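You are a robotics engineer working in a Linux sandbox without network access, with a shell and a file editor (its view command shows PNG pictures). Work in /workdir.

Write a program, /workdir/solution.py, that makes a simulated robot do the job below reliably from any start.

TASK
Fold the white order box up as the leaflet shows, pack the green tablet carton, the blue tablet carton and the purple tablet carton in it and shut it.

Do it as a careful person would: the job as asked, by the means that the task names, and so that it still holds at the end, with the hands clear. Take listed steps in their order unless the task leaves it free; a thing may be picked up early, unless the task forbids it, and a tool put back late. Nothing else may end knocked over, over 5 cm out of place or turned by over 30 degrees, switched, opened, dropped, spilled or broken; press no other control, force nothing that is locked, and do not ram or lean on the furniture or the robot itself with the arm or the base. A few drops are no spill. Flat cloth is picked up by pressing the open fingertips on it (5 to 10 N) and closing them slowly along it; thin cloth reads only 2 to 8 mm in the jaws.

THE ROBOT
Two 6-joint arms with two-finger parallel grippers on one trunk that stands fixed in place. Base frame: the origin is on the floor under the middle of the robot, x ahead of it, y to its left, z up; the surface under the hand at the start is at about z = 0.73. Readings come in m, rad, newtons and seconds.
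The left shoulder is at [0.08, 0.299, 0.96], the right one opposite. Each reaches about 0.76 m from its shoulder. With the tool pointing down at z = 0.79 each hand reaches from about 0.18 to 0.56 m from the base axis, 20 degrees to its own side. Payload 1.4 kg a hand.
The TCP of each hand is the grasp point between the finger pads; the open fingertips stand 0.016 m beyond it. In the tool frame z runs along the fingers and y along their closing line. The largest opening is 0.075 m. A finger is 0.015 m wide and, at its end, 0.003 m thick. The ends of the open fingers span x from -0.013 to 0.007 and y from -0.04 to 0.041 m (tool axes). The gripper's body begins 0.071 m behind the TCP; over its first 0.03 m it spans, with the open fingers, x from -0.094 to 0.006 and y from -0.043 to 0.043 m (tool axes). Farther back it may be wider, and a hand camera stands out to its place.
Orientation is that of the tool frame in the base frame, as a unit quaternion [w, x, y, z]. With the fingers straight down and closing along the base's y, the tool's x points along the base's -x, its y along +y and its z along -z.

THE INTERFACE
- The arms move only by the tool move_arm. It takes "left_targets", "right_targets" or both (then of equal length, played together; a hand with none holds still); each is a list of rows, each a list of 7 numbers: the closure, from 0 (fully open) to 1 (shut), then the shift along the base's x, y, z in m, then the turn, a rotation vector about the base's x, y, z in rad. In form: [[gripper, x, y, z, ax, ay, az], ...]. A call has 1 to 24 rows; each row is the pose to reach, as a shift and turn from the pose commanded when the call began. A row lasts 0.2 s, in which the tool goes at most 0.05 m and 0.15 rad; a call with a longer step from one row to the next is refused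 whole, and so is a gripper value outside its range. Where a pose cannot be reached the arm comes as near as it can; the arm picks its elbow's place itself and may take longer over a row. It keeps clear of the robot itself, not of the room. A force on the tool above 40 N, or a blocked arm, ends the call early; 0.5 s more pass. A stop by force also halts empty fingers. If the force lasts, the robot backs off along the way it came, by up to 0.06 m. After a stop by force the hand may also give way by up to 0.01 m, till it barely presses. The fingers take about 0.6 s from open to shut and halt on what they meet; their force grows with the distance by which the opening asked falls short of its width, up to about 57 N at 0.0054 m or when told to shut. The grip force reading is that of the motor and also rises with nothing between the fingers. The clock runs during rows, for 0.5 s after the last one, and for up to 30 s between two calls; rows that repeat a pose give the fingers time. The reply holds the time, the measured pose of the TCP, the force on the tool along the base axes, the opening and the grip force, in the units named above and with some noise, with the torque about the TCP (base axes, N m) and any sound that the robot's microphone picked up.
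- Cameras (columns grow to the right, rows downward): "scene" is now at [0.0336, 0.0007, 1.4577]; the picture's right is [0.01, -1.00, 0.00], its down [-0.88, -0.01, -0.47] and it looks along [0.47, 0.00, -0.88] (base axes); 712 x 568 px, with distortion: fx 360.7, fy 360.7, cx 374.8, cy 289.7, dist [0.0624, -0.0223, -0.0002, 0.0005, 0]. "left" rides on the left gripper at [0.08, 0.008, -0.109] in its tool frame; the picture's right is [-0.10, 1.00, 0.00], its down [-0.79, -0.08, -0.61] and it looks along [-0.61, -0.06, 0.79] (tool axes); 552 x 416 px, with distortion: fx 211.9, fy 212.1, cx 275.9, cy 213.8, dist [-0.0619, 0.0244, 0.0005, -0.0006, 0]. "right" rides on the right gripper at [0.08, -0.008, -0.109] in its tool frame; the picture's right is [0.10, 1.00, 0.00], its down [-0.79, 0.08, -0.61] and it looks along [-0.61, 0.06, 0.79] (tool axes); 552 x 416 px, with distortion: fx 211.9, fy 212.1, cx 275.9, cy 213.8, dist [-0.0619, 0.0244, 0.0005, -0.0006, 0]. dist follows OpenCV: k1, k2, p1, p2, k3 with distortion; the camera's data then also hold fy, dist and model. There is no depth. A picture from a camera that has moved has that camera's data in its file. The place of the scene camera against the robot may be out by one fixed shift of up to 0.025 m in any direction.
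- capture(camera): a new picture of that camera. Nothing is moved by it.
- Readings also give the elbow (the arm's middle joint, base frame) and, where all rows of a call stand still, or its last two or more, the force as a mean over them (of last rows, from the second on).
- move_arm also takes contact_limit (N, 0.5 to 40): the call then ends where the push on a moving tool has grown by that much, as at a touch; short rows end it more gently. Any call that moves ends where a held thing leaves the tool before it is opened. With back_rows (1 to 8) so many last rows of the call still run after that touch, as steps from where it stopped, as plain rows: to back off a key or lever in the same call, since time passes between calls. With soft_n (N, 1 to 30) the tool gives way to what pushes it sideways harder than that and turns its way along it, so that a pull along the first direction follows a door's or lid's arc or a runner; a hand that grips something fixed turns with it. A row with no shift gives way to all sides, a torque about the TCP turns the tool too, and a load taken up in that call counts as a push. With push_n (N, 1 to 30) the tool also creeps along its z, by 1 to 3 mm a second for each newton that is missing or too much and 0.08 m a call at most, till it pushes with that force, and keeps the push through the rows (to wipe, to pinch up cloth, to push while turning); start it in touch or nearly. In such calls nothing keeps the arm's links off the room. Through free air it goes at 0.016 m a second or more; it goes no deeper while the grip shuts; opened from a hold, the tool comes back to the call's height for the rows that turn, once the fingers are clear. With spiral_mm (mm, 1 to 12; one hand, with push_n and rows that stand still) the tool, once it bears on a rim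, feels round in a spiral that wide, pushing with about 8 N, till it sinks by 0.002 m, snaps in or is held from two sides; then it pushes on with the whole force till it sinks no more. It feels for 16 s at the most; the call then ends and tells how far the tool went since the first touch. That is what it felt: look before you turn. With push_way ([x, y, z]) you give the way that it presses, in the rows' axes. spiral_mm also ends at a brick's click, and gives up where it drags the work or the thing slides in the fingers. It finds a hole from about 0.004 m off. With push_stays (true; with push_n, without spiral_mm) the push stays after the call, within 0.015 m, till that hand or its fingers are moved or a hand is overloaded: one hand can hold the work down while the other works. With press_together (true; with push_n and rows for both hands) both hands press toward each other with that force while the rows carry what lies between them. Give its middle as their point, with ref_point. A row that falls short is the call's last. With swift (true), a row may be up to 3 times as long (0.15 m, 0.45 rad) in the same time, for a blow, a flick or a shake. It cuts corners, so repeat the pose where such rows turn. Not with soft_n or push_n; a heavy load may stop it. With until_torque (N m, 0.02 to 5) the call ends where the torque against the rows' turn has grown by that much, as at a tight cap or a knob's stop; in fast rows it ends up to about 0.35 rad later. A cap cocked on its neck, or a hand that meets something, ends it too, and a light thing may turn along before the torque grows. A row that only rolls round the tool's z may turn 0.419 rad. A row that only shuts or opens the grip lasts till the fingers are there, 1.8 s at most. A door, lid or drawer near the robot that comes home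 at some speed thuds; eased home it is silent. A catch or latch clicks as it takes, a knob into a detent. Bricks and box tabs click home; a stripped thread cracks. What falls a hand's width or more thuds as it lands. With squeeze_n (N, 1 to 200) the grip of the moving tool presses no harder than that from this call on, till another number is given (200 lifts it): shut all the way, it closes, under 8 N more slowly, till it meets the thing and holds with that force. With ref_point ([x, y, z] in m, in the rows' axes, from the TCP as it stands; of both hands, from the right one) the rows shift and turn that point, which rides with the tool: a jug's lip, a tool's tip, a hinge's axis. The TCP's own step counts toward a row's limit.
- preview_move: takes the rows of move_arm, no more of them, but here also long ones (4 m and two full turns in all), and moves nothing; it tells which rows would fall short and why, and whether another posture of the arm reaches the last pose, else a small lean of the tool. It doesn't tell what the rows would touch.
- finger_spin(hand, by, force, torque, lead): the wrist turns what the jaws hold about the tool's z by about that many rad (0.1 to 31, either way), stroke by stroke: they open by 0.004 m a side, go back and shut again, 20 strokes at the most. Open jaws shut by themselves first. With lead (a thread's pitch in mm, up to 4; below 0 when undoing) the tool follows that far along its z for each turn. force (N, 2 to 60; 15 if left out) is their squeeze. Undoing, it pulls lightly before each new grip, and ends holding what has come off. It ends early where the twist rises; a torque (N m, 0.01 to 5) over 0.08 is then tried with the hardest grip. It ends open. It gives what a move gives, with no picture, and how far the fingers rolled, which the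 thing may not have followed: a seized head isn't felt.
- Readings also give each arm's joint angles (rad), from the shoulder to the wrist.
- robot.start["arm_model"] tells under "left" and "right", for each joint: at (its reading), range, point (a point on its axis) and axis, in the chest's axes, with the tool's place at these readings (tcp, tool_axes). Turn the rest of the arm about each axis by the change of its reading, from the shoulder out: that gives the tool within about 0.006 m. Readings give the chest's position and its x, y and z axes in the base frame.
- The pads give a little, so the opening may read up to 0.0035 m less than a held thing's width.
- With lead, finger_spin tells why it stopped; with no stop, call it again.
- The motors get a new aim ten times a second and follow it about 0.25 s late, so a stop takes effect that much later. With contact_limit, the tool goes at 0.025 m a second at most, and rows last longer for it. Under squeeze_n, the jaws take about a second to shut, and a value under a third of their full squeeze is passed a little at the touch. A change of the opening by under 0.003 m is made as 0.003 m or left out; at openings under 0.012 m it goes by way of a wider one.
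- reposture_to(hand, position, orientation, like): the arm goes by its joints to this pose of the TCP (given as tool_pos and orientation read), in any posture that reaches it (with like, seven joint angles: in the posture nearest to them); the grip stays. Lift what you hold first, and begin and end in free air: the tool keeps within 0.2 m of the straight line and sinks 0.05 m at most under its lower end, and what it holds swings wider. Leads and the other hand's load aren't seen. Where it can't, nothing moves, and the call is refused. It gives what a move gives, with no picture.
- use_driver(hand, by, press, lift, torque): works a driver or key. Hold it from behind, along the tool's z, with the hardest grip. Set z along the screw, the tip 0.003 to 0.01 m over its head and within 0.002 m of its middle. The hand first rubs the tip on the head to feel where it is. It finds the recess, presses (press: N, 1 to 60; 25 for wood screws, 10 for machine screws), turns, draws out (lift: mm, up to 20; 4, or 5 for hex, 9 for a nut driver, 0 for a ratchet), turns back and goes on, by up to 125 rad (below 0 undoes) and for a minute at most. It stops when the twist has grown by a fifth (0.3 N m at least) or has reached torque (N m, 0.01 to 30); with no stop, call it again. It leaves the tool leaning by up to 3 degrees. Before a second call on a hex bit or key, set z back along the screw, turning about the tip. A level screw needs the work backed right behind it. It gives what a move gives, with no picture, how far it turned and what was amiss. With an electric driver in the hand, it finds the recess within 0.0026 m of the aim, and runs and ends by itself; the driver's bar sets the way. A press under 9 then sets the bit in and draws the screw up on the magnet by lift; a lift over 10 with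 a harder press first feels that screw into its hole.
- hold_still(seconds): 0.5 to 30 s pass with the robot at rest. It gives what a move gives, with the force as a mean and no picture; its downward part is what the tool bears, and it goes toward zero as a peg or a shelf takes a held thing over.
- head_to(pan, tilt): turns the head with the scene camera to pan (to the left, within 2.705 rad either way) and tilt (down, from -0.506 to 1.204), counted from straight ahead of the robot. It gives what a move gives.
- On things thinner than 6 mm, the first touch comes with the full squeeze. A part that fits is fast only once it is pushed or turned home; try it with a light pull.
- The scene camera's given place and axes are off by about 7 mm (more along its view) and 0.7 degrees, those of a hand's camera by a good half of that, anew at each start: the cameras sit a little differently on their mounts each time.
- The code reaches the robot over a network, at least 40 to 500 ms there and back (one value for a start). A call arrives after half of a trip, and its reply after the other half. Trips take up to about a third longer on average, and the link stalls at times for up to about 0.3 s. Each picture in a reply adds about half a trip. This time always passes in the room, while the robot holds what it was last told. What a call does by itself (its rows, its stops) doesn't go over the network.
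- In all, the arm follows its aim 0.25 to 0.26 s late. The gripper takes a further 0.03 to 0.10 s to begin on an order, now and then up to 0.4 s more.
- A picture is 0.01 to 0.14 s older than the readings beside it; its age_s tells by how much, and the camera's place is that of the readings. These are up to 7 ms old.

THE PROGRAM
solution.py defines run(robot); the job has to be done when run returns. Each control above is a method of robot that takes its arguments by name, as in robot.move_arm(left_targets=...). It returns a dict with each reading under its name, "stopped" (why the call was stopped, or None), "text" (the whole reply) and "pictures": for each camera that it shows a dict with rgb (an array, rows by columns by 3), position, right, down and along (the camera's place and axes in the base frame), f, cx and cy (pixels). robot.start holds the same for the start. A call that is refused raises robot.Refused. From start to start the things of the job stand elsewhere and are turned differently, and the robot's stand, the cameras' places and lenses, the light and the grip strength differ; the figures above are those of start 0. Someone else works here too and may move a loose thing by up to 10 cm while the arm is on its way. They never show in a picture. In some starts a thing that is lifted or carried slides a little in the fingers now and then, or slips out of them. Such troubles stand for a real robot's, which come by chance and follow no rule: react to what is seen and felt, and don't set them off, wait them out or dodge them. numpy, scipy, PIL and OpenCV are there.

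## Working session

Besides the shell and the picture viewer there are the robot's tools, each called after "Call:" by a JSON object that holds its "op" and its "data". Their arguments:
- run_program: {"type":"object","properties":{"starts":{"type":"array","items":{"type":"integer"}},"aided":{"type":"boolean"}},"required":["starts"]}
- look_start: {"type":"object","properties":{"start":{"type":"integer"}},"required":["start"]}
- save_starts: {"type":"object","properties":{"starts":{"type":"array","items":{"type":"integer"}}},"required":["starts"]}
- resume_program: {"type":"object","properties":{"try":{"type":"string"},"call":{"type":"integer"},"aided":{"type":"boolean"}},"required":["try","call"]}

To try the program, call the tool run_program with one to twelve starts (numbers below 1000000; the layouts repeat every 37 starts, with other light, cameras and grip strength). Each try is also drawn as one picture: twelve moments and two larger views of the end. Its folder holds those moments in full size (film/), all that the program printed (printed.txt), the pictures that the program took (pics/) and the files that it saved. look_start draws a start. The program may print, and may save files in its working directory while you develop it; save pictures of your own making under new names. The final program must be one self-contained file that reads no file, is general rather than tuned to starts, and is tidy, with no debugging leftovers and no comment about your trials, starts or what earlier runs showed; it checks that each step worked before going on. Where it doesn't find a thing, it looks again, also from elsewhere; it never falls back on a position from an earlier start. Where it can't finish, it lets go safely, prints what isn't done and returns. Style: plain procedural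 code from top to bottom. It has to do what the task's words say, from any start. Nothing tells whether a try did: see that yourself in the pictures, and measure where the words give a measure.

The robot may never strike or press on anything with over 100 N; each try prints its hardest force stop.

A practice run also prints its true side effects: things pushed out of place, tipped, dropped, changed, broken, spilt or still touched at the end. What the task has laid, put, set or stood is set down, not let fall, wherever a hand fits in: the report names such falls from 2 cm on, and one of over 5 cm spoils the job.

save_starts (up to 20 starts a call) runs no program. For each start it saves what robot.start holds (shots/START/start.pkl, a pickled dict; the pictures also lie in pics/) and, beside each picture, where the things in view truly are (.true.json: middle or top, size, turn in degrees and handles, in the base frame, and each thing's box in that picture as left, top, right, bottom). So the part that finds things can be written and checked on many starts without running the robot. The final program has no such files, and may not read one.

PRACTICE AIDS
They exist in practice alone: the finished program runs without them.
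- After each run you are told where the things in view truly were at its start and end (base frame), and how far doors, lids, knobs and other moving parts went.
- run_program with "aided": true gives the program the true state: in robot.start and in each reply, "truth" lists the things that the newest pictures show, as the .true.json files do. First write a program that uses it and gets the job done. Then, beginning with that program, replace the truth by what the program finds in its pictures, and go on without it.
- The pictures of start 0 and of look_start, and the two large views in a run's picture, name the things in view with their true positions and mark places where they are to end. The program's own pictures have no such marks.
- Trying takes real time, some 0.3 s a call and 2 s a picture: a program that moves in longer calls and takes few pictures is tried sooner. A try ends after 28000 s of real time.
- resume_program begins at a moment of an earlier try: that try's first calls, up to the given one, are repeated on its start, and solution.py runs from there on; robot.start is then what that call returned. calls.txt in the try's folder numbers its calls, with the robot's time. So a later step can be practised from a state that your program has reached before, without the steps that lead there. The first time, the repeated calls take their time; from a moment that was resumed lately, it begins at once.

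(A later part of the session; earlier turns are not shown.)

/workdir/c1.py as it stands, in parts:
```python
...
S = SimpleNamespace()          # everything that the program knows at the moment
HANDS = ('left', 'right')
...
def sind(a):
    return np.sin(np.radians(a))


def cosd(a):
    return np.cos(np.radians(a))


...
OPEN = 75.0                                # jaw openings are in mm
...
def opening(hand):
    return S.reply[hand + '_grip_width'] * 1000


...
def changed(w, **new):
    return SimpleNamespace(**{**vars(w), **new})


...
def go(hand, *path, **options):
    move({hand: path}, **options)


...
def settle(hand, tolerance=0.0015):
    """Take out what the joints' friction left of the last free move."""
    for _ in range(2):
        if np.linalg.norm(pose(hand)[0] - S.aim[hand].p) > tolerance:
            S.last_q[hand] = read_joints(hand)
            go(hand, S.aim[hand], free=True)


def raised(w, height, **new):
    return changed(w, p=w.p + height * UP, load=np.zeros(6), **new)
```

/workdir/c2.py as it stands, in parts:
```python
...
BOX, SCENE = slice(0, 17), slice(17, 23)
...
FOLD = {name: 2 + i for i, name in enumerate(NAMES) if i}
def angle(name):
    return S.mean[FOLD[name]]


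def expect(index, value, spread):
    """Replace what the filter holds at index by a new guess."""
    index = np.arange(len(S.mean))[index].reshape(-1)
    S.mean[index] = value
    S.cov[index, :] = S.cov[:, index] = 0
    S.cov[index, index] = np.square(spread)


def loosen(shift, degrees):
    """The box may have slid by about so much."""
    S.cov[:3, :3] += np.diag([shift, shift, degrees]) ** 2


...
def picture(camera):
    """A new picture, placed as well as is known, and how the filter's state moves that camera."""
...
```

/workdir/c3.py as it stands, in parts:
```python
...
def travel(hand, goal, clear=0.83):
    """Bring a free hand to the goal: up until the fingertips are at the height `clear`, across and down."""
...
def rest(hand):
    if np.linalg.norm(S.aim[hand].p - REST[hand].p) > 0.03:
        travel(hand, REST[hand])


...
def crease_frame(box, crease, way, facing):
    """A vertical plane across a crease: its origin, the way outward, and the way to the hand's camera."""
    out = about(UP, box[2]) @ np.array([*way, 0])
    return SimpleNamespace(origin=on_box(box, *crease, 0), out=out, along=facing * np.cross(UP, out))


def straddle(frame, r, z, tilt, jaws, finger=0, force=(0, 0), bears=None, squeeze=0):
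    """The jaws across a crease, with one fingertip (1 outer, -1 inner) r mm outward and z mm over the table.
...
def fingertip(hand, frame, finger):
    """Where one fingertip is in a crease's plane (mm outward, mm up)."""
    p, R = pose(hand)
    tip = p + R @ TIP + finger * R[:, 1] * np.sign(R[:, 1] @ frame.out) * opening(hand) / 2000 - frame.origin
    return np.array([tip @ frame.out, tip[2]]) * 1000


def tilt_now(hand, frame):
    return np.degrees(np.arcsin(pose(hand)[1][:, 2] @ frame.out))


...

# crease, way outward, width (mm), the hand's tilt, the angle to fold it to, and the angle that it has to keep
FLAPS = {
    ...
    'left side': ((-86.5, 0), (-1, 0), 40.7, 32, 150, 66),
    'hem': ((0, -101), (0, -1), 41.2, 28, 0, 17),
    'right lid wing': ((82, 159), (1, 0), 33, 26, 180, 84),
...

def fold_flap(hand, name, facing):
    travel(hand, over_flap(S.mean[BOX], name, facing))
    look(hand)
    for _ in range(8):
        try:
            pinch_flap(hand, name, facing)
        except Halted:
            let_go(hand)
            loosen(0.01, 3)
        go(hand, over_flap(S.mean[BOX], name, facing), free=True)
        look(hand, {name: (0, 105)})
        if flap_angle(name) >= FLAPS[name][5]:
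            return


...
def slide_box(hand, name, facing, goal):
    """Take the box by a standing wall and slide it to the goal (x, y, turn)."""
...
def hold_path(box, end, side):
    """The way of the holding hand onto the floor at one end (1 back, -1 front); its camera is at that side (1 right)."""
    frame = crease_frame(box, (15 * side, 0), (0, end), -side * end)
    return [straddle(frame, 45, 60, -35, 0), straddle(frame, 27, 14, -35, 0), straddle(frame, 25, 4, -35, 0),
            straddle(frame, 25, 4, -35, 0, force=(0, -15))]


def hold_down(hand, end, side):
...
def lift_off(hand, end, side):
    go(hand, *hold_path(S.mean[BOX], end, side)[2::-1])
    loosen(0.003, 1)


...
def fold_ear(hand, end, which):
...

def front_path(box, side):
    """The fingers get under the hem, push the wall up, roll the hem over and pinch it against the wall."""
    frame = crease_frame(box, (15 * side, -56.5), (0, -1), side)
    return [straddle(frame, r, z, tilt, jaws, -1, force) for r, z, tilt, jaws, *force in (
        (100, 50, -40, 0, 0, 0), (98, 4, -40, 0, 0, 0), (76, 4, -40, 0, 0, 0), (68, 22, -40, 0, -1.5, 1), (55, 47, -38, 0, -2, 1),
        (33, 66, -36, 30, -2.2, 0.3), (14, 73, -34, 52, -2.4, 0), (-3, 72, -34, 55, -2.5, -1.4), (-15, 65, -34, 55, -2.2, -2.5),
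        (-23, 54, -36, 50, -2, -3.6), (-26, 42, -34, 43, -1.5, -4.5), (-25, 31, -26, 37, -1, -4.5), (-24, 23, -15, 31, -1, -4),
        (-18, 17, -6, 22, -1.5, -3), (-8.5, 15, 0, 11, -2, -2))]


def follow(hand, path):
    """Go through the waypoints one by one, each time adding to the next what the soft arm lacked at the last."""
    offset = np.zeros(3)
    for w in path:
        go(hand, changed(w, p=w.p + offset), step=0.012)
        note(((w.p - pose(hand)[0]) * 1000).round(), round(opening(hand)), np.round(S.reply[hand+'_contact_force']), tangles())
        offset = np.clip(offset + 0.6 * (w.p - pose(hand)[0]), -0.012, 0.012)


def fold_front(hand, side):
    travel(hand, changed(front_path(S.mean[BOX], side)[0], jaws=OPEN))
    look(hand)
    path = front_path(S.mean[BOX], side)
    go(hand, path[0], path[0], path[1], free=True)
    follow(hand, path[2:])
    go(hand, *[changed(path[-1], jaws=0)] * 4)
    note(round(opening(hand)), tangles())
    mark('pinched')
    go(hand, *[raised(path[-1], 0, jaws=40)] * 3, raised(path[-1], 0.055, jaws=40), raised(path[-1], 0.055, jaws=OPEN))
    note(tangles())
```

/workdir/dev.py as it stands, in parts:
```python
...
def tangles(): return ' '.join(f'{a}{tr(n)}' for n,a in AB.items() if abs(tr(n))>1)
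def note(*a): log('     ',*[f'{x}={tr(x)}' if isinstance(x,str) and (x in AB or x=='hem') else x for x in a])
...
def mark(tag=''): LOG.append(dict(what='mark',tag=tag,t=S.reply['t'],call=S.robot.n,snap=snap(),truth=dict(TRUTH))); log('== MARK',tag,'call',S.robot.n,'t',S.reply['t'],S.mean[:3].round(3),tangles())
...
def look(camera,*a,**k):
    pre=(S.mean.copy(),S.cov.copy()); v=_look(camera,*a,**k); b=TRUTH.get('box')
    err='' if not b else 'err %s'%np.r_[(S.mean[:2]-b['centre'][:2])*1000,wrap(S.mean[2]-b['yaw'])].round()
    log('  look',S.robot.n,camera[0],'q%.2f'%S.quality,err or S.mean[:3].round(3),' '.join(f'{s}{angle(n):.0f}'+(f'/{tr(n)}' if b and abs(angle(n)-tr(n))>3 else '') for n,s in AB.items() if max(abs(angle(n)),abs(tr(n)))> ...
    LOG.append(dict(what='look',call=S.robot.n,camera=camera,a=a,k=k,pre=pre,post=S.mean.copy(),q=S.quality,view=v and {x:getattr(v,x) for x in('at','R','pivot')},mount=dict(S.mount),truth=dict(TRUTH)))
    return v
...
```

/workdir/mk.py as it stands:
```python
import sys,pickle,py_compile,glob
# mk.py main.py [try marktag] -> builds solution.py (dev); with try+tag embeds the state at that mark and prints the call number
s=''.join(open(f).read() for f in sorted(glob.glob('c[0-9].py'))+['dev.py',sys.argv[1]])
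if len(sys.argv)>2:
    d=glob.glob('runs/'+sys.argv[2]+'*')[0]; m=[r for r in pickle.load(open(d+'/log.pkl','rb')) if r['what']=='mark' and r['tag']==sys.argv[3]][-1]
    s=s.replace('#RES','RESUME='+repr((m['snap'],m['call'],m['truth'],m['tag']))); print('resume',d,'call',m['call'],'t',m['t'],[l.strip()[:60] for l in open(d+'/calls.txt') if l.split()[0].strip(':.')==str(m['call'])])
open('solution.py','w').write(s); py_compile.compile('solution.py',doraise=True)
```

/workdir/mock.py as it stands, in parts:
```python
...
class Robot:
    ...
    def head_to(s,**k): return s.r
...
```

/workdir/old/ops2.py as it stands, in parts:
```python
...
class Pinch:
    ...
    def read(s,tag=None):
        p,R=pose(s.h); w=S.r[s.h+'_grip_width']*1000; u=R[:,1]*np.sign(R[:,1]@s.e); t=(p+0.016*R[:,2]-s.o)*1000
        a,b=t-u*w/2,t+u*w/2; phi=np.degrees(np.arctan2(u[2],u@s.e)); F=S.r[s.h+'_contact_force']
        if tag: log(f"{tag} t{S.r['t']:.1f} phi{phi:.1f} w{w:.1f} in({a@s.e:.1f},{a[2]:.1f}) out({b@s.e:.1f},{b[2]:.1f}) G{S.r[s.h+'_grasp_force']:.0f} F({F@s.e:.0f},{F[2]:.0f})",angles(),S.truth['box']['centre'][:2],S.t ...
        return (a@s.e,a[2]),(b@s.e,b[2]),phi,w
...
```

```bash
cd /workdir && ls; ls runs | tail -20; ls runs/032*/ runs/032*/film | head -40; cat an.py mock.py; cat runs/032_start4/log.txt | tail -40
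```

```text
__pycache__
an.py
c1.py
c2.py
c3.py
dev.py
geo.py
lib2.py
m1.py
m2.py
mk.py
mock.py
old
ops3.py
pics
runs
shots
solution.py
start0
t1.py
t2.py
t3.py
t4.py
t5.py
top.py
vis.py
vt.py
023_start19
023_start4
024_start13
024_start15
024_start19
024_start4
025_start13
025_start19
025_start4
026_start13
026_start4
026_start6
027_start13
027_start19
027_start4
028_start4
029_start4
030_start4
031_start4
032_start4
runs/032_start4/:
calls.txt
film
film.png
log.pkl
log.txt
pics
printed.txt
solution.py

runs/032_start4/film:
00_269s.png
01_284s.png
02_299s.png
03_315s.png
04_334s.png
05_352s.png
06_398s.png
07_420s.png
08_442s.png
09_467s.png
10_468s.png
11_468s.png
import pickle,numpy as np,sys
exec(open('c1.py').read())
np.set_printoptions(precision=1,suppress=True,linewidth=200)
d,h,a,b=sys.argv[1],sys.argv[2],int(sys.argv[3]),int(sys.argv[4])
L=pickle.load(open(f'runs/{d}/log.pkl','rb'))
for r in L:
    if r['what']=='move_arm' and a<=r['call']<=b: print(r['call'],np.array(r[h+'_tool_pos'])*1000,'F',np.array(r[h+'_contact_force']),'T',np.array(r[h+'_ft_torque'])*100,round(r[h+'_grip_width']*1000),r[h+'_grasp_force'],[r['tr'][k] for k in sys.argv[5].split(',')])
# dry run of solution.py on a kinematic stand-in (vision replaced by a guess): catches errors, refused rows, unreachable poses
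import sys,pickle,json,glob,os,numpy as np
from scipy.spatial.transform import Rotation as Rot
n=sys.argv[1]; st=pickle.load(open(f'shots/{n}/start.pkl','rb')); tr={}
for f in glob.glob(f'shots/{n}/pics/*.true.json'):
    for t in json.load(open(f))['things']: tr[t['name']]=t
st['truth']=list(tr.values())
class Robot:
    class Refused(Exception): pass
    start=st; r=dict(st); calls=0
    def __init__(s): s.cmd={h:(np.array(st[h+'_tool_pos']),Rot.from_quat(np.roll(st[h+'_orientation'],-1))) for h in('left','right')}; s.first=True
    def move_arm(s,**k):
        S=G['S']; s.r=dict(s.r,stopped=None,text='t:'); s.calls+=1
        for h in('left','right'):
            rows=k.get(h+'_targets')
            if not rows: continue
            A=np.vstack([np.zeros(7),rows]); assert len(rows)<=24 and A[:,0].min()>=0 and A[:,0].max()<=1 and np.isfinite(A).all()
            assert np.linalg.norm(np.diff(A[:,1:4],axis=0),axis=1).max()<=.05,'long step'
            assert (Rot.from_rotvec(A[1:,4:])*Rot.from_rotvec(A[:-1,4:]).inv()).magnitude().max()<=.15,'long turn'
            q=S.last_q[h]; p,R=G['pose_for'](h,q)[:2]
            if G['joint_margin'](q)<0: G['log']('MOCK out of range',h,q.round(2))
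            s.r[h+'_tool_pos']=list(p); s.r[h+'_orientation']=list(np.roll(Rot.from_matrix(R).as_quat(),1)); s.r[h+'_grip_width']=.075*(1-A[-1,0]); s.r[h+'_grasp_force']=10; n=len(rows)
        s.r['t']=round(s.r['t']+n*.2+.7,1); return s.r
    def capture(s,camera): return dict(pictures=st['pictures'])
    def hold_still(s,seconds): return s.r
    def head_to(s,**k): return s.r
def fake(camera,unsure=None,reach=.03,turns=None):
    S=G['S']; S.quality=1
    if reach>.2: b=tr['white order box']; S.mean[:3]=[*b['centre'][:2],b['yaw']]
    for name,(lo,hi) in (unsure or {}).items():
        d=G['fold_direction'](name); now=S.mean[:17]@(d>0); S.mean[:17]+=d*(min(now+(18 if now<15 and hi>100 and 'ear' not in name else 70),hi,90)-now)
    return None if 0 else G['SimpleNamespace'](at=0,R=0,pivot=0)
os.makedirs('/tmp/mock',exist_ok=True); os.chdir('/tmp/mock'); G={}; exec(compile(open('/workdir/solution.py').read(),'solution.py','exec'),G); G['_look']=fake; G['picture']=lambda c:None
R=Robot(); G['run'](R); t=open('log.txt').read(); print(t[-900:] if 'Error' in t else 'mock ok',t.count('MOCK'),'warnings',R.calls,'calls',round(R.r['t']),'s')
  look 274 r q0.61 err [12. -0.  0.] Rs70/55 Ls70/55 Rfe77/82 Lfe94/90 Rbe88 Lbe89/86 wt10/16 iw9/2
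      gripped left side=89 2.1
  look 281 r q0.72 err [11. -4. -0.] Rs70/55 Ls71 Rfe77/82 Lfe93/90 Rbe88 Lbe89 wt10/16 iw9/2
  look 284 r q0.81 err [ 8. -2. -1.] Rs65/55 Ls71 Rfe78/82 Lfe93 Rbe88 Lbe89 wt12/16 iw7/2
      gripped right side=89 2.2
  look 291 r q0.79 err [10. -2.  0.] Rs66/71 Ls71 Rfe78/82 Lfe92/89 Rbe89 Lbe88 wt13/16 iw7/2
  look 294 r q0.80 err [10. -2.  0.] Rs69 Ls71 Rfe78/82 Lfe92/89 Rbe88 Lbe88 wt14 iw8/2
== MARK held call 296 t 433.9 [   0.391   -0.002 -179.663] Rs71 Ls71 Rfe82 Lfe89 Rbe87 Lbe86 wt16 iw2
  look 299 l q0.84 err [6. 0. 0.] Rs70 Ls71 Rfe79/82 Lfe92/89 Rbe88 Lbe88 wt14 iw7/2
      [ 0. -3.  1.] 0 [ 1.  2. -1.] Rs71 Ls71 Rfe82 Lfe89 Rbe87 Lbe86 wt16 iw2
      [ 0. -2.  1.] 0 [ 1.  4. -0.] Rs71 Ls71 Rfe82 Lfe89 Rbe87 Lbe86 fw4 wt30 iw7
      [0. 1. 2.] 0 [-1.  2. -4.] Rs71 Ls71 Rfe82 Lfe89 Rbe87 Lbe86 fw20 wt37 iw10
      [1. 2. 1.] 30 [ 1.  3. -2.] Rs71 Ls71 Rfe82 Lfe89 Rbe87 Lbe86 fw45 wt36 iw9
      [ 1.  2. -2.] 52 [-1.  2. -2.] Rs71 Ls71 Rfe82 Lfe89 Rbe87 Lbe86 fw60 wt35 iw9
      [ 0.  1. -5.] 55 [-2.  2.  1.] Rs71 Ls71 Rfe82 Lfe89 Rbe87 Lbe86 fw72 wt35 iw9
      [-1.  3. -4.] 55 [-2.  2.  4.] Rs70 Ls71 Rfe90 Lfe89 Rbe87 Lbe86 fw83 wt37 iw10
      [-2.  3. -5.] 50 [0. 2. 6.] Rs72 Ls72 Rfe108 Lfe108 Rbe87 Lbe86 fw95 wt37 iw9
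      [-2.  4. -8.] 43 [-1.  2.  9.] Rs73 Ls73 Rfe119 Lfe120 Rbe87 Lbe86 fw97 wt48 iw13
      [ -2.   6. -15.] 38 [-3.  6. 15.] Rs73 Ls74 Rfe128 Lfe125 Rbe87 Lbe86 fw98 wt52 iw13
      [ -3.   7. -23.] 31 [-2.  6. 18.] Rs73 Ls74 Rfe128 Lfe126 Rbe87 Lbe86 fw98 wt53 iw14
      [ -3.  10. -28.] 22 [-2.  4. 18.] Rs73 Ls74 Rfe132 Lfe130 Rbe87 Lbe86 fw99 wt55 iw13
      [ -3.  17. -30.] 11 [-3.  2. 17.] Rs72 Ls74 Rfe138 Lfe136 Rbe87 Lbe86 fw100 wt58 iw9
      0 Rs74 Ls73 Rfe139 Lfe140 Rbe87 Lbe86 fw100 wt60 iw10
== MARK pinched call 314 t 455.2 [   0.387    0.    -179.642] Rs74 Ls73 Rfe139 Lfe140 Rbe87 Lbe86 fw100 wt60 iw10
      Rs70 Ls70 Rfe113 Lfe113 Rbe87 Lbe86 fw96 wt42 iw6
== MARK front call 316 t 459.1 [   0.387    0.    -179.642] Rs70 Ls70 Rfe109 Lfe109 Rbe87 Lbe86 fw94 wt42 iw6
  look 320 s q0.25 err [ 4. 45. -2.] Rs70 Ls71 Rfe79/106 Lfe92/105 Rbe88 Lbe88 fw0/92 wt14/42 iw7
END 467.7 Rs70 Ls71 Rfe106 Lfe105 Rbe87 Lbe86 fw92 wt42 iw6
```

View /workdir/start0/pics/000_scene.png

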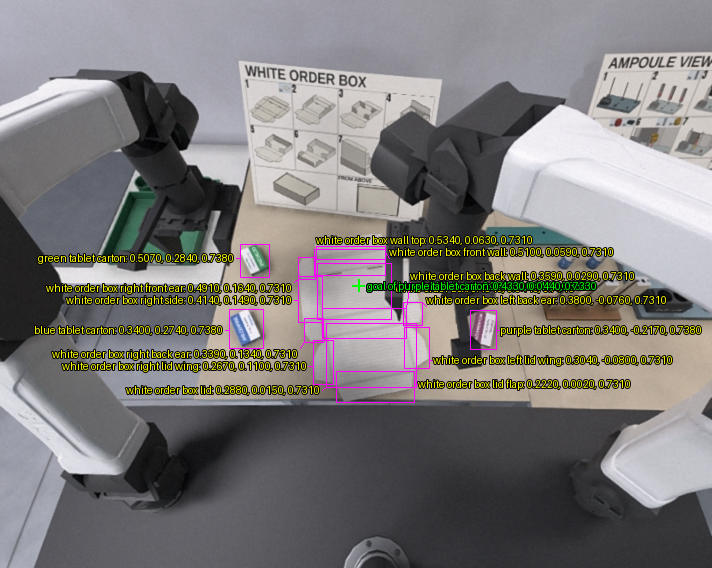

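```bash
cd /workdir && ls pics | head -60; ls runs | head -30; ls runs/*start7*/pics 2>/dev/null | head
```

```text
ov.png
v1.png
003_start7
004_start7
005_start7
006_start7
007_start7
008_start7
009_start7
010_start7
011_start7
012_start7
013_start25
013_start4
013_start6
014_start4
015_start4
016_start4
017_start4
018_start4
019_start31
020_start4
021_start10
021_start13
021_start4
022_start10
022_start13
022_start4
023_start10
023_start13
023_start19
023_start4
runs/003_start7/pics:
000_left.json
000_left.png
000_right.json
000_right.png
000_scene.json
000_scene.png
003_scene.json
003_scene.png
005_right.json
```

```bash
cd /workdir && ls runs/003_start7/pics | grep png; python3 -c "
import cv2
im=cv2.imread('runs/003_start7/pics/005_right.png'); print(im.shape)
cv2.imwrite('pics/leaf.png',cv2.resize(im,None,fx=2,fy=2,interpolation=cv2.INTER_CUBIC))"
```

```text
000_left.png
000_right.png
000_scene.png
003_scene.png
005_right.png
007_right.png
010_right.png
012_right.png
014_right.png
016_right.png
(416, 552, 3)
```

```bash
cd /workdir && python3 -c "
import cv2,numpy as np
ims=[cv2.imread('runs/003_start7/pics/%s_right.png'%n) for n in ('007','010','012','014')]
cv2.imwrite('pics/leaf.png',np.vstack([np.hstack(ims[:2]),np.hstack(ims[2:])]))"
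```

```text
(no output)
```

View /workdir/pics/leaf.png

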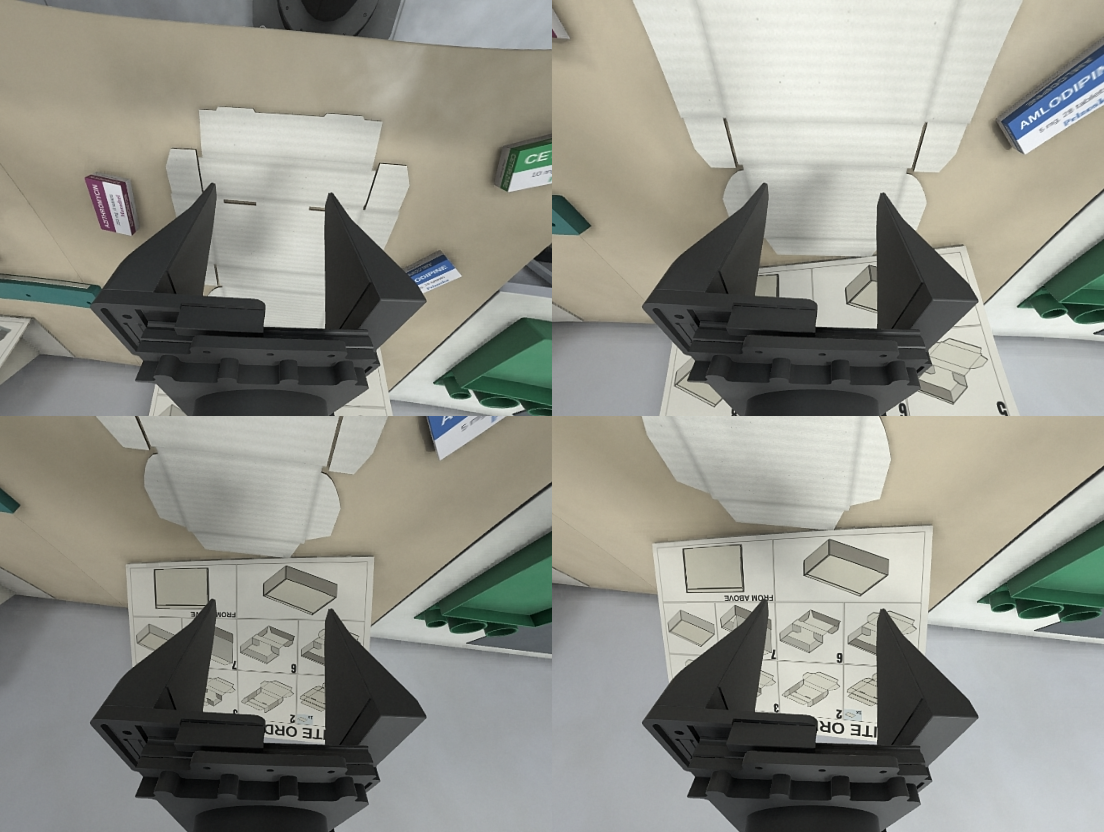

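```bash
cd /workdir && grep -n "'hem'" runs/027_start4/solution.py | cut -c1-200; grep -n -i "hem" runs/027_start4/log.txt | cut -c1-160 | head -30; grep MARK runs/029_start4/log.txt runs/03[0-2]*/log.txt | cut -c1-170
```

```text
592:    if name == 'hem':
707:    'hem': ((0, -101), (0, -1), 41.2, 28, 175, 65),
716:    return angle('wall top') + angle('inner wall') if name == 'hem' else angle(name)
760:            low = np.degrees(np.arcsin((10 if name == 'hem' else 3) / last))
789:def tr(n): return tr('wall top')+tr('inner wall') if n=='hem' else round(TRUTH[n]['now']) if n in TRUTH else 0
791:def note(*a): log('     ',*[f'{x}={tr(x)}' if isinstance(x,str) and (x in AB or x=='hem') else x for x in a])
46:hem left -1
49:      tilted hem=44 54 60 [-20.3  -2.1]
52:      tilted hem=51 53 59 [-22.   -0.4]
55:      tilted hem=59 60 61 [-31.   -0.5]
58:      tilted hem=66 58 59 [-31.3  -0.5]
61:      tilted hem=74 56 58 [-33.4   0. ]
62:      closed hem=117 26 28 [-30.2  -0.4]
64:      closed hem=134 15 15 [-21.9   4.4]
65:      flattened hem=117 [-26.   -0.6] [-12.    8.9]
68:== MARK hem call 185 t 262.1 Rs70 Ls71 wt7 iw72
runs/029_start4/log.txt:== MARK back ears call 230 t 334.3 Rs55 Ls55 Rbe88 Lbe87 wt18 iw2
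runs/029_start4/log.txt:== MARK front ears call 271 t 399.1 Rs55 Ls55 Rfe82 Lfe90 Rbe87 Lbe86 wt16 iw2
runs/029_start4/log.txt:== MARK held call 286 t 423.1 Rs71 Ls56 Rfe82 Lfe89 Rbe87 Lbe86 wt16 iw2
runs/029_start4/log.txt:== MARK front call 307 t 448.3 Rs60 Ls60 Rfe115 Lfe115 Rbe87 Lbe86 fw97 wt36 iw5
runs/030_start4/log.txt:== MARK pinched call 303 t 443.2 Rs47 Ls48 Rfe154 Lfe154 Rbe87 Lbe86 fw120 wt44 iw6
runs/030_start4/log.txt:== MARK front call 307 t 448.5 Rs51 Ls52 Rfe117 Lfe118 Rbe87 Lbe86 fw102 wt28 iw4
runs/031_start4/log.txt:== MARK sides call 151 t 206.5 Rs78 Ls76
runs/031_start4/log.txt:== MARK back ears call 207 t 299.7 Rs77 Ls28
runs/032_start4/log.txt:== MARK held call 296 t 433.9 [   0.391   -0.002 -179.663] Rs71 Ls71 Rfe82 Lfe89 Rbe87 Lbe86 wt16 iw2
runs/032_start4/log.txt:== MARK pinched call 314 t 455.2 [   0.387    0.    -179.642] Rs74 Ls73 Rfe139 Lfe140 Rbe87 Lbe86 fw100 wt60 iw10
runs/032_start4/log.txt:== MARK front call 316 t 459.1 [   0.387    0.    -179.642] Rs70 Ls70 Rfe109 Lfe109 Rbe87 Lbe86 fw94 wt42 iw6
```

```bash
cd /workdir && python3 - <<'E'
s=open('c3.py').read()
a=s.index('def front_path'); b=s.index('def follow'); c=s.index('def fold_front')
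s=s[:a]+'''def front_frame(box, side):
    return crease_frame(box, (12 * side, -56.5), (0, -1), side)


def raise_path(box, side):
    """The shut fingers push on the standing hem, near its foot, and so take the front wall up."""
    frame = front_frame(box, side)
    return ([straddle(frame, 70, 60, -40, 0), straddle(frame, 66, 14, -40, 0)]
            + [straddle(frame, 54 * cosd(a + 14), 1.5 + 54 * sind(a + 14), -40, 0,
                        force=(1.5 + a / 17) * np.array([-cosd(a - 20), -sind(a - 20)])) for a in range(0, 76, 15)]
            + [straddle(frame, 54 * cosd(a), 1.5 + 54 * sind(a), -40, 0) for a in (70, 50)] + [straddle(frame, 60, 70, -40, 0)])


def tuck_path(box, side):
    """The outer finger pushes the front wall upright while the inner one rolls the hem down inside it."""
    frame = front_frame(box, side)
    return [straddle(frame, r, z, tilt, jaws, 1, force, 0) for r, z, tilt, jaws, *force in (
        (66, 50, -48, OPEN, 0, 0), (60, 10, -48, OPEN, 0, 0), (34, 12, -48, OPEN, 0, 0), (20, 19, -48, OPEN, -2.5, 2),
        (11, 25, -45, OPEN, -5, 1.5), (5, 26, -40, 60, -6, 0.5), (5, 24, -36, 44, -5, -1), (5, 23, -23, 38, -5, -2),
        (5, 22, -9, 32, -6, -2), (4, 19, 0, 24, -6, -2), (3, 17, 0, 13, -6, -2))]


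'''+s[b:c]+'''def raise_front(hand, side):
    travel(hand, changed(raise_path(S.mean[BOX], side)[0], jaws=OPEN))
    look(hand)
    path = raise_path(S.mean[BOX], side)
    go(hand, path[0], path[0], path[1], free=True)
    follow(hand, path[2:-3])
    go(hand, *path[-3:])
    go(hand, tuck_path(S.mean[BOX], side)[0])
    look(hand, {'front wall': (0, 70)})


def tuck_front(hand, side):
    path = tuck_path(S.mean[BOX], side)
    go(hand, path[0], path[1], free=True)
    follow(hand, path[2:])
    mark('rolled')
    last = S.aim[hand]
    go(hand, *[changed(last, jaws=0)] * 4, squeeze_n=40)
    note(round(opening(hand)), tangles())
    mark('pinched')
    go(hand, *[raised(last, 0, jaws=40)] * 3, raised(last, 0.055, jaws=40), raised(last, 0.055, jaws=OPEN), squeeze_n=200)
    note(tangles())


'''
s=s.replace("41.2, 28, 0, 17)","41.2, 28, 158, 65)")
s=s.replace('''    go(hand, *hold_path(S.mean[BOX], end, side)[2::-1])
''','''    go(hand, *hold_path(S.mean[BOX], end, side)[2::-1])
    go(hand, raised(S.aim[hand], 0.04))
''')
s=s.replace("force=(0, -15))]","force=(0, -17))]")
open('c3.py','w').write(s)
E
cat > m2.py <<'E'
def main(tag):
    if not tag:
        for h in HANDS: rest(h)
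        S.reply=S.robot.head_to(pan=0,tilt=1.05)
        expect(slice(0,3),[.4,0,0],[.3,.3,180]); look('scene',reach=.25,turns=range(-180,180,4))
        for h in HANDS: picture(h)
        fold_flap('left','left side',1); rest('left'); fold_flap('right','right side',-1); rest('right'); mark('sides'); tag='sides'
    if tag=='sides':
        slide_box('left','right side',-1,np.array([.37,.08,-180]))
        for which in(1,-1): fold_ear('left',1,which)
        rest('left'); mark('back ears'); tag='back ears'
    if tag=='back ears':
        for n in('left side','right side'): expect(FOLD[n],55,3)
        fold_flap('left','hem',1); rest('left'); mark('hem'); tag='hem'
    if tag=='hem':
        slide_box('right','right side',1,np.array([.37,-.07,-180]))
        for which in(1,-1): fold_ear('right',-1,which)
        mark('front ears'); tag='front ears'
    if tag=='front ears':
        for n in('left side','right side'): expect(FOLD[n],55,3)
        slide_box('right','left side',-1,None); expect(FOLD['left side'],71,3)
        slide_box('right','right side',1,np.array([.39,0,-180])); expect(FOLD['right side'],71,3)
        hold_down('right',1,1); mark('held'); tag='held'
    if tag=='held':
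        raise_front('left',1); mark('raised'); tag='raised'
    if tag=='raised':
        tuck_front('left',1); lift_off('right',1,1); mark('front')
        rest('right'); rest('left'); look('scene')
E
python3 mk.py m2.py && python3 mock.py 4; python3 mk.py m2.py 029 'back ears'
```

```text
mock ok 0 warnings 146 calls 287 s
resume runs/029_start4 call 230 t 334.3 ['230 334.3 s move_arm']
```

Call:
{"op": "resume_program", "data": {"try": "029_start4", "call": 230, "aided": true}}

```text
start 4: the program ran to its end; ended at 562 s after 156 calls; force stops 1, the hardest at 40 N; side effects: none; picture: runs/033_start4/film.png
truly, at the start (base frame, m): white order box middle [0.359, 0.01, 0.731], turned -93.0 degrees; green tablet carton middle [0.303, 0.261, 0.738], turned -142.0 degrees; white order box inside top [0.361, 0.01, 0.733], turned -93.0 degrees; blue tablet carton middle [0.516, 0.186, 0.738], turned -15.0 degrees; purple tablet carton middle [0.472, -0.189, 0.738], turned 132.0 degrees; white order box right front ear middle [0.275, -0.093, 0.731], turned to -0.0 degrees (shut 90.0, open 0.0); white order box right side middle [0.354, -0.097, 0.731], turned to 0.0 degrees (shut 90.0, open 0.0); white order box right back ear middle [0.43, -0.1, 0.731], turned to 0.0 degrees (shut 90.0, open 0.0); white order box front wall middle [0.282, 0.014, 0.731], turned to -0.0 degrees (shut 90.0, open 0.0); white order box wall top middle [0.258, 0.015, 0.731], turned to -0.0 degrees (shut 90.0, open 0.0); white order box inner wall middle [0.234, 0.016, 0.731], turned to 0.0 degrees (shut 90.0, open 0.0); white order box back wall middle [0.436, 0.006, 0.731], turned to -0.0 degrees (shut 90.0, open 0.0); white order box left front ear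 middle [0.286, 0.121, 0.731], turned to -0.0 degrees (shut 90.0, open 0.0); white order box left side middle [0.364, 0.117, 0.731], turned to 0.0 degrees (shut 90.0, open 0.0); white order box right lid wing middle [0.506, -0.094, 0.731], turned to 0.0 degrees (shut 90.0, open 0.0); white order box lid middle [0.508, 0.003, 0.731], turned to -0.0 degrees (shut 90.0, open 0.0)
truly, at the end (base frame, m): white order box middle [0.439, -0.058, 0.731], turned -177.0 degrees; green tablet carton middle [0.302, 0.263, 0.738], turned -144.0 degrees; white order box inside top [0.439, -0.06, 0.733], turned -177.0 degrees; blue tablet carton middle [0.522, 0.226, 0.738], turned -4.0 degrees; purple tablet carton middle [0.512, -0.33, 0.738], turned -116.0 degrees; grooved post middle [0.393, -0.374, 0.794], turned -90.0 degrees; grooved post middle [0.393, -0.43, 0.794], turned -90.0 degrees; grooved post middle [0.393, -0.486, 0.794], turned -90.0 degrees; peg board middle [0.393, -0.43, 0.744], turned -90.0 degrees; white order box right lid wing middle [0.351, -0.215, 0.732], turned to 0.4 degrees (shut 90.0, open 0.0); white order box lid flap middle [0.451, -0.275, 0.732], turned to 0.1 degrees (shut 90.0, open 0.0); battery middle [0.503, -0.423, 0.755], turned -90.0 degrees; battery middle [0.503, -0.485, 0.755], turned -90.0 degrees; white order box lid middle [0.447, -0.208, 0.732], turned to 0.0 degrees (shut 90.0, open 0.0); white order box right back ear middle [0.371, -0.117, 0.758], turned to 85.5 degrees (shut 90.0, open 0.0); lamp bar middle [0.576, -0.39, 0.738], turned -90.0 degrees
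truly, parts that move: white order box right front ear turns from 90 (shut) to 0 (open) degrees: -0 at the start, -3.2 to 1.5 on the way, 1.3 at the end; white order box right side turns from 90 (shut) to 0 (open) degrees: 0 at the start, 0 to 92.4 on the way, 70.8 at the end; white order box right back ear turns from 90 (shut) to 0 (open) degrees: 0 at the start, 0 to 170.6 on the way, 85.5 at the end; white order box front wall turns from 90 (shut) to 0 (open) degrees: -0 at the start, -3.1 to 1.7 on the way, 0.9 at the end; white order box wall top turns from 90 (shut) to 0 (open) degrees: -0 at the start, -0 to 108.8 on the way, 50.4 at the end; white order box inner wall turns from 90 (shut) to 0 (open) degrees: 0 at the start, 0 to 27.3 on the way, 10.7 at the end; white order box back wall turns from 90 (shut) to 0 (open) degrees: -0 at the start, -0.5 to 0.2 on the way, 0 at the end; white order box left front ear turns from 90 (shut) to 0 (open) degrees: -0 at the start, -0 to 1 on the way, 0.6 at the end
```

```bash
cd /workdir && cut -c1-190 runs/033_start4/log.txt | grep -v down | head -90
```

```text
  look 233 l q0.88 err [ 2. -2. -0.] Rs56 Ls55 Rbe87 Lbe86 wt12/18 iw7/2
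      tilted hem=66 57 59 [-31.7   0.5]
      closed hem=51 40 27 [-21.6   0.4]
      closed hem=56 31 14 [-21.7   6.5]
  look 245 l q0.88 err [3. 3. 0.] Rs57 Ls56 Rbe87 Lbe86 wt13/17 iw9/5
      tilted hem=65 57 58 [-31.6   1.3]
      closed hem=51 40 27 [-21.8   1.1]
      closed hem=57 30 14 [-18.6   7.3]
  look 255 l q0.89 err [ 3.  2. -0.] Rs58 Ls56 Rbe87 Lbe86 wt12/17 iw11/6
      tilted hem=67 57 57 [-32.4   0.8]
      closed hem=55 40 27 [-18.9   1.4]
      closed hem=60 30 14 [-20.5   7. ]
  look 266 l q0.88 err [ 3.  2. -0.] Rs58 Ls56 Rbe86 Lbe86 wt14/18 iw12/8
      tilted hem=71 55 56 [-31.9   1. ]
      closed hem=56 39 28 [-23.1   1.1]
      closed hem=62 29 15 [-20.3   8. ]
   !! 272 398.0 stopped in row 1 (left hand): the force on the tool passed its limit at 40 N (the readings []
  look 276 l q0.86 err [ 0.  0. -0.] Rs58 Ls56 Rbe86 Lbe85 wt19/24 iw16/10
      tilted hem=84 53 49 [-37.4   0.5]
      closed hem=114 29 30 [-36.    0.4]
      closed hem=125 17 16 [-32.9   0.5]
  look 288 l q0.83 err [ 2.  0. -0.] Rs58 Ls56 Rbe85 Lbe85 wt40/54 iw29/11
== MARK hem call 289 t 422.5 [   0.369   -0.028 -183.454] Rs55 Ls56 Rbe86 Lbe85 wt54 iw11
  look 292 r q0.82 err [ 3.  0. -0.] Rs57 Ls56 Rbe86 Lbe85 wt41/54 iw27/11
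      gripped right side=89 2.1
  look 299 r q0.70 err [ 3. -1. -0.] Rs57/71 Ls56 Rbe86 Lbe85 wt42/54 iw27/11
  look 302 r q0.74 err [ 3. -1. -0.] Rs58/71 Ls56 Rbe86 Lbe85 wt43/54 iw23/11
      0 right front ear=1 right side=92 54
      30 right front ear=1 right side=92 37
      60 right front ear=1 right side=92 25
      90 right front ear=1 right side=83 29
      120 right front ear=-3 right side=78 45
      140 right front ear=-1 right side=71 58
      160 right front ear=-1 right side=71 68
  look 314 r q0.40 err [-46. -16.  -9.] Rs58/71 Ls56 Rbe86 Lbe85 wt43 iw23/8
  look 317 r q0.26 err [-46. -16.  -9.] Rs58/71 Ls56 Rbe86 Lbe85 wt43 iw23/8
      0 left front ear=1 left side=56 53
      30 left front ear=1 left side=56 36
      60 left front ear=1 left side=56 24
      90 left front ear=1 left side=56 29
      120 left front ear=1 left side=56 46
      140 left front ear=1 left side=56 57
      160 left front ear=1 left side=56 69
  look 329 r q0.22 err [-51. -14.  -9.] Rs58/71 Ls56 Lfe33/1 Rbe86 Lbe85 wt43 iw23/8
== MARK front ears call 329 t 485.0 [   0.373   -0.066 -180.441] Rs71 Ls56 Rbe86 Lbe85 wt43 iw8
  look 332 r q0.19 err [-51. -14.  -9.] Rs55/71 Ls55 Lfe33/1 Rbe86 Lbe85 wt43 iw23/8
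      gripped left side=56 0.0
  look 339 r q0.19 err [-52. -14.  -9.] Rs55/71 Ls55 Lfe33/1 Rbe86 Lbe85 wt43 iw23/8
  look 342 r q0.36 err [-52. -14.  -9.] Rs55/71 Ls71/56 Lfe33/1 Rbe86 Lbe85 wt43 iw23/8
      gripped right side=71 0.0
  look 349 r q0.10 err [-50.  57.  -5.] Rs55/71 Ls71/56 Lfe33/1 Rbe86 Lbe85 wt43 iw23/8
  look 352 r q0.18 err [-50.  57.  -5.] Rs71 Ls71/56 Lfe33/1 Rbe86 Lbe85 wt43 iw23/8
== MARK held call 354 t 520.3 [   0.39    0.   -180.  ] Rs71 Ls56 Rbe86 Lbe85 wt43 iw8
  look 357 l q0.21 err [-50.  57.  -5.] Rs71 Ls71/56 Lfe33/1 Rbe86 Lbe85 wt43 iw23/8
      [-4.  6. -0.] 0 [-1.  0.  0.] Rs71 Ls56 Rbe86 Lbe85 wt43 iw8
      [3. 3. 2.] 0 [ 1. -1. -2.] Rs71 Ls56 Rbe86 Lbe85 wt43 iw8
      [-2.  4. -1.] 0 [-0. -0. -1.] Rs71 Ls56 Rbe86 Lbe85 wt43 iw8
      [1. 2. 1.] 0 [ 1. -0. -2.] Rs71 Ls56 Rbe86 Lbe85 wt43 iw8
      [ 2. -0.  4.] 0 [ 1. -1. -1.] Rs71 Ls56 Rbe86 Lbe85 wt43 iw8
      [-2. -4.  6.] 0 [-0.  1. -1.] Rs71 Ls56 Rbe86 Lbe85 wt43 iw8
  look 368 l q0.27 err [-50.  56.  -5.] Rs71 Ls71/56 Lfe33/1 Rbe86 Lbe85 fw69/0 wt43 iw23/8
== MARK raised call 368 t 535.5 [   0.39    0.   -180.  ] Rs71 Ls56 Rbe86 Lbe85 wt43 iw8
      [-2.  2. -1.] 75 [-1.  0.  1.] Rs71 Ls56 Rbe86 Lbe85 wt43 iw8
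      [-3. 10. -4.] 75 [ 0.  0. -2.] Rs71 Ls56 Rbe86 Lbe85 wt43 iw8
      [ 1. 12. -9.] 75 [-1.  0. -2.] Rs71 Ls56 Rbe86 Lbe85 fw2 wt52 iw10
      [ 1. 10. -7.] 60 [-2.  0.  0.] Rs71 Ls56 Rbe86 Lbe85 wt56 iw11
      [-1.  7.  1.] 44 [-2.  0.  0.] Rs71 Ls56 Rbe86 Lbe85 wt54 iw11
      [-3. 13.  1.] 38 [-3.  1.  1.] Rs71 Ls56 Rbe86 Lbe85 wt55 iw11
      [-4. 19.  0.] 32 [-2.  2.  1.] Rs71 Ls56 Rbe86 Lbe85 wt66 iw12
      [-4. 21.  3.] 24 [-2.  2.  0.] Rs71 Ls56 Rbe86 Lbe85 wt72 iw13
      [-3. 19.  7.] 13 [ 1. -0.  1.] Rs71 Ls56 Rbe86 Lbe85 wt71 iw13
== MARK rolled call 378 t 546.9 [   0.39    0.   -180.  ] Rs71 Ls56 Rbe86 Lbe85 wt71 iw13
      2 Rs71 Ls56 Rbe86 Lbe85 wt71 iw12
== MARK pinched call 379 t 548.5 [   0.39    0.   -180.  ] Rs71 Ls56 Rbe86 Lbe85 wt71 iw12
      Rs71 Ls56 Rbe86 Lbe85 wt50 iw11
== MARK front call 382 t 553.6 [   0.39    0.   -180.  ] Rs71 Ls56 Rbe86 Lbe85 wt50 iw11
  look 386 s q0.45 err [-49.  58.  -3.] Rs71 Ls71/56 Lfe33/1 Rbe86 Lbe85 fw69/1 wt43/50 iw23/11
END 561.8 Rs71 Ls56 Rbe86 Lbe85 wt50 iw11
```

```bash
cd /workdir
python3 - <<'E'
s=open('c3.py').read()
a=s.index('# crease, way outward, width'); b=s.index('def fold_flap')
s=s[:a]+'''# crease, way outward, width (mm), the angle to fold it to, and the angle that it has to keep
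FLAPS = {
    'right side': ((86.5, 0), (1, 0), 40.7, 150, 66),
    'left side': ((-86.5, 0), (-1, 0), 40.7, 150, 66),
    'hem': ((0, -101), (0, -1), 41.2, 158, 55),
    'right lid wing': ((82, 159), (1, 0), 33, 180, 84),
    'left lid wing': ((-82, 159), (-1, 0), 33, 180, 84),
    'lid flap': ((0, 200.6), (0, 1), 32.7, 180, 84),
}
PRESS = 17.0


def flap_angle(name):
    return angle('wall top') + angle('inner wall') if name == 'hem' else angle(name)


def flap_frame(box, name, facing):
    (x, y), way = FLAPS[name][:2]
    return crease_frame(box, (x + 18 * facing * (name == 'hem'), y), way, facing)


def over_flap(box, name, facing):
    return straddle(flap_frame(box, name, facing), 10, 62, 0, OPEN)


def pinch_flap(hand, name, facing):
    """One stroke: the inner finger holds the card down while the outer one takes the flap's edge up."""
    width, final = FLAPS[name][2:4]
    frame = flap_frame(S.mean[BOX], name, facing)
    start = max(flap_angle(name), 0)
    flat = width * sind(start) < 8
    inner = -min(69 - width * cosd(start), width + 9, 36 if name == 'hem' else 99)
    level = -2.5 if flat else 0
    go(hand, straddle(frame, inner, 11, level, OPEN, -1), free=True, squeeze_n=200)
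    settle(hand)
    go(hand, straddle(frame, inner, 3, level, OPEN, -1),
       straddle(frame, inner, 3, level, OPEN, -1, (0, -PRESS), 0.1 if flat else -1), step=0.005)
    inner, height = fingertip(hand, frame, -1)
    note('down', round(inner, 1), round(height, 1), 'outer', fingertip(hand, frame, 1).round(1), 'tilt', round(tilt_now(hand, frame), 1))
    force = (-4, -PRESS)
    path = []
    if flat:
        level = tilt_now(hand, frame) - 0.3
        span = width * cosd(start) - inner
        path = [straddle(frame, inner, height, level, span, -1, force, -0.5, 7)] * 4
    depth = max(width * sind(start) - 3, 1)
    top = np.clip(np.degrees(np.arcsin(np.clip((width * sind(55) - depth) / -inner, 0, 1))), 28, 40)
    for i, tilt in enumerate(np.linspace(level, top, 7)[1:]):
        reach = -inner - (0.6 * i if flat else 0)
        lead = np.degrees(np.arcsin(min(1, (depth + reach * sind(tilt)) / width)))
        span = width * cosd(lead) + reach * cosd(tilt)
        path.append(straddle(frame, -reach, height, tilt, span, -1, force, squeeze=7 if flat else 3))
    go(hand, *path, swing=0.14, squeeze_n=22 if flat else 12)
    note('tilted', name, 'top', round(top), 'lead', round(lead), round(opening(hand)), round(span), fingertip(hand, frame, -1).round(1))
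    if lead > 50:
        over = min(final, 158)
        flush = -inner * cosd(top) + 1.5
        last = (1.5 + 1.5 * cosd(over) - inner * sind(over)) / sind(over - top)
        for jaws, squeeze in ((flush, 16), (last, 28)):
            go(hand, *[straddle(frame, inner, height, top, w, -1, force)
                       for w in np.linspace(opening(hand), jaws, 2 + int(abs(opening(hand) - jaws) / 4))[1:]], squeeze_n=squeeze)
            note('closed', name, round(opening(hand)), round(jaws), fingertip(hand, frame, -1).round(1))
        if final > over:
            last = max(last, 18)
            low = np.degrees(np.arcsin(3 / last))
            go(hand, *[straddle(frame, inner, height, low, last, -1, (0, -PRESS), 0.2)] * 2)
            note('flattened', name, fingertip(hand, frame, -1).round(1), fingertip(hand, frame, 1).round(1))
            go(hand, straddle(frame, inner, height, top, last, -1, (0, -PRESS)))
    inner = fingertip(hand, frame, -1)[0]
    go(hand, *[straddle(frame, inner, height, top, w, -1, (0, -PRESS)) for w in np.linspace(opening(hand), OPEN, 5)[1:]],
       straddle(frame, inner, height, 10, OPEN, -1, (0, -PRESS)), squeeze_n=200)
    inner = fingertip(hand, frame, -1)[0]
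    go(hand, straddle(frame, inner, height, 10, OPEN, -1), straddle(frame, inner, 25, 10, OPEN, -1))
    loosen(0.004, 1.5)


'''+s[b:]
s=s.replace("FLAPS[name][5]","FLAPS[name][4]")
open('c3.py','w').write(s)
E
cat > m2.py <<'E'
def main(tag):
    if not tag:
        for h in HANDS: rest(h)
        S.reply=S.robot.head_to(pan=0,tilt=1.05)
        expect(slice(0,3),[.4,0,0],[.3,.3,180]); look('scene',reach=.25,turns=range(-180,180,4))
        for h in HANDS: picture(h)
        fold_flap('left','left side',1); rest('left'); fold_flap('right','right side',-1); rest('right'); mark('sides'); tag='sides'
    if tag=='sides':
        slide_box('left','right side',-1,np.array([.37,.08,-180]))
        for which in(1,-1): fold_ear('left',1,which)
        rest('left'); mark('back ears'); tag='back ears'
    if tag=='back ears':
        slide_box('right','right side',1,np.array([.37,-.07,-180]))
        for which in(1,-1): fold_ear('right',-1,which)
        mark('front ears'); tag='front ears'
    if tag=='front ears':
        for n in('left side','right side'): expect(FOLD[n],55,3)
        fold_flap('right','hem',1); mark('hem'); tag='hem'
    if tag=='hem':
        slide_box('right','left side',-1,None); expect(FOLD['left side'],71,3)
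        slide_box('right','right side',1,np.array([.39,0,-180])); expect(FOLD['right side'],71,3)
        hold_down('right',1,1); mark('held'); tag='held'
    if tag=='held':
        raise_front('left',1); mark('raised'); tag='raised'
    if tag=='raised':
        tuck_front('left',1); lift_off('right',1,1); mark('front')
        rest('right'); rest('left'); look('scene')
E
python3 mk.py m2.py && python3 mock.py 4; python3 mk.py m2.py 029 'front ears'
```

```text
mock ok 2 warnings 139 calls 280 s
resume runs/029_start4 call 271 t 399.1 ['271 399.1 s capture']
```

```bash
cd /workdir && grep -B2 MOCK /tmp/mock/log.txt | cut -c1-170
```

```text
      down -28.3 3.0 outer [46.6 -0.3] tilt -2.5
   RANGE 20 right [0.78 1.38 0.66 1.66 0.45 0.96]
MOCK out of range right [0.78 1.38 0.66 1.66 0.45 0.96]
--
      down -30.3 3.0 outer [44.7  3. ] tilt -0.0
   RANGE 26 right [0.79 1.43 0.55 1.71 0.44 0.97]
MOCK out of range right [0.79 1.43 0.55 1.71 0.44 0.97]
```

Call:
{"op": "resume_program", "data": {"try": "029_start4", "call": 271, "aided": true}}

```text
start 4: the program ran to its end; ended at 527 s after 91 calls; force stops 0; side effects: none; picture: runs/034_start4/film.png
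truly, at the start (base frame, m): white order box middle [0.359, 0.01, 0.731], turned -93.0 degrees; green tablet carton middle [0.303, 0.261, 0.738], turned -142.0 degrees; white order box inside top [0.361, 0.01, 0.733], turned -93.0 degrees; blue tablet carton middle [0.516, 0.186, 0.738], turned -15.0 degrees; purple tablet carton middle [0.472, -0.189, 0.738], turned 132.0 degrees; white order box right front ear middle [0.275, -0.093, 0.731], turned to -0.0 degrees (shut 90.0, open 0.0); white order box right side middle [0.354, -0.097, 0.731], turned to 0.0 degrees (shut 90.0, open 0.0); white order box right back ear middle [0.43, -0.1, 0.731], turned to 0.0 degrees (shut 90.0, open 0.0); white order box front wall middle [0.282, 0.014, 0.731], turned to -0.0 degrees (shut 90.0, open 0.0); white order box wall top middle [0.258, 0.015, 0.731], turned to -0.0 degrees (shut 90.0, open 0.0); white order box inner wall middle [0.234, 0.016, 0.731], turned to 0.0 degrees (shut 90.0, open 0.0); white order box back wall middle [0.436, 0.006, 0.731], turned to -0.0 degrees (shut 90.0, open 0.0); white order box left front ear middle [0.286, 0.121, 0.731], turned to -0.0 degrees (shut 90.0, open 0.0); white order box left side middle [0.364, 0.117, 0.731], turned to 0.0 degrees (shut 90.0, open 0.0); white order box right lid wing middle [0.506, -0.094, 0.731], turned to 0.0 degrees (shut 90.0, open 0.0); white order box lid middle [0.508, 0.003, 0.731], turned to -0.0 degrees (shut 90.0, open 0.0)
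truly, at the end (base frame, m): white order box middle [0.38, 0.001, 0.731], turned -180.0 degrees; green tablet carton middle [0.302, 0.263, 0.738], turned -144.0 degrees; white order box inside top [0.38, -0.001, 0.733], turned -180.0 degrees; blue tablet carton middle [0.522, 0.226, 0.738], turned -4.0 degrees; purple tablet carton middle [0.479, -0.326, 0.738], turned -115.0 degrees; grooved post middle [0.393, -0.374, 0.794], turned -90.0 degrees; grooved post middle [0.393, -0.43, 0.794], turned -90.0 degrees; grooved post middle [0.393, -0.486, 0.794], turned -90.0 degrees; peg board middle [0.393, -0.43, 0.744], turned -90.0 degrees; white order box lid flap middle [0.382, -0.216, 0.732], turned to -0.0 degrees (shut 90.0, open 0.0); battery middle [0.503, -0.423, 0.755], turned -90.0 degrees; white order box right lid wing middle [0.285, -0.152, 0.732], turned to 0.4 degrees (shut 90.0, open 0.0); battery middle [0.503, -0.485, 0.755], turned -90.0 degrees; white order box lid middle [0.382, -0.149, 0.732], turned to -0.1 degrees (shut 90.0, open 0.0); white order box inner wall middle [0.379, 0.11, 0.756], turned to 2.4 degrees (shut 90.0, open 0.0); white order box wall top middle [0.38, 0.1, 0.735], turned to 62.9 degrees (shut 90.0, open 0.0)
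truly, parts that move: white order box right front ear turns from 90 (shut) to 0 (open) degrees: -0 at the start, -0 to 87.1 on the way, 82.5 at the end; white order box right side turns from 90 (shut) to 0 (open) degrees: 0 at the start, 0 to 90.2 on the way, 70.9 at the end; white order box right back ear turns from 90 (shut) to 0 (open) degrees: 0 at the start, 0 to 87.3 on the way, 86.5 at the end; white order box front wall turns from 90 (shut) to 0 (open) degrees: -0 at the start, -0.3 to 9.6 on the way, 0 at the end; white order box wall top turns from 90 (shut) to 0 (open) degrees: -0 at the start, -0 to 124.8 on the way, 62.9 at the end; white order box inner wall turns from 90 (shut) to 0 (open) degrees: 0 at the start, 0 to 13.4 on the way, 2.4 at the end; white order box back wall turns from 90 (shut) to 0 (open) degrees: -0 at the start, -0.1 to 0.2 on the way, 0.1 at the end; white order box left front ear turns from 90 (shut) to 0 (open) degrees: -0 at the start, -0 to 89.7 on the way, 89.6 at the end
```

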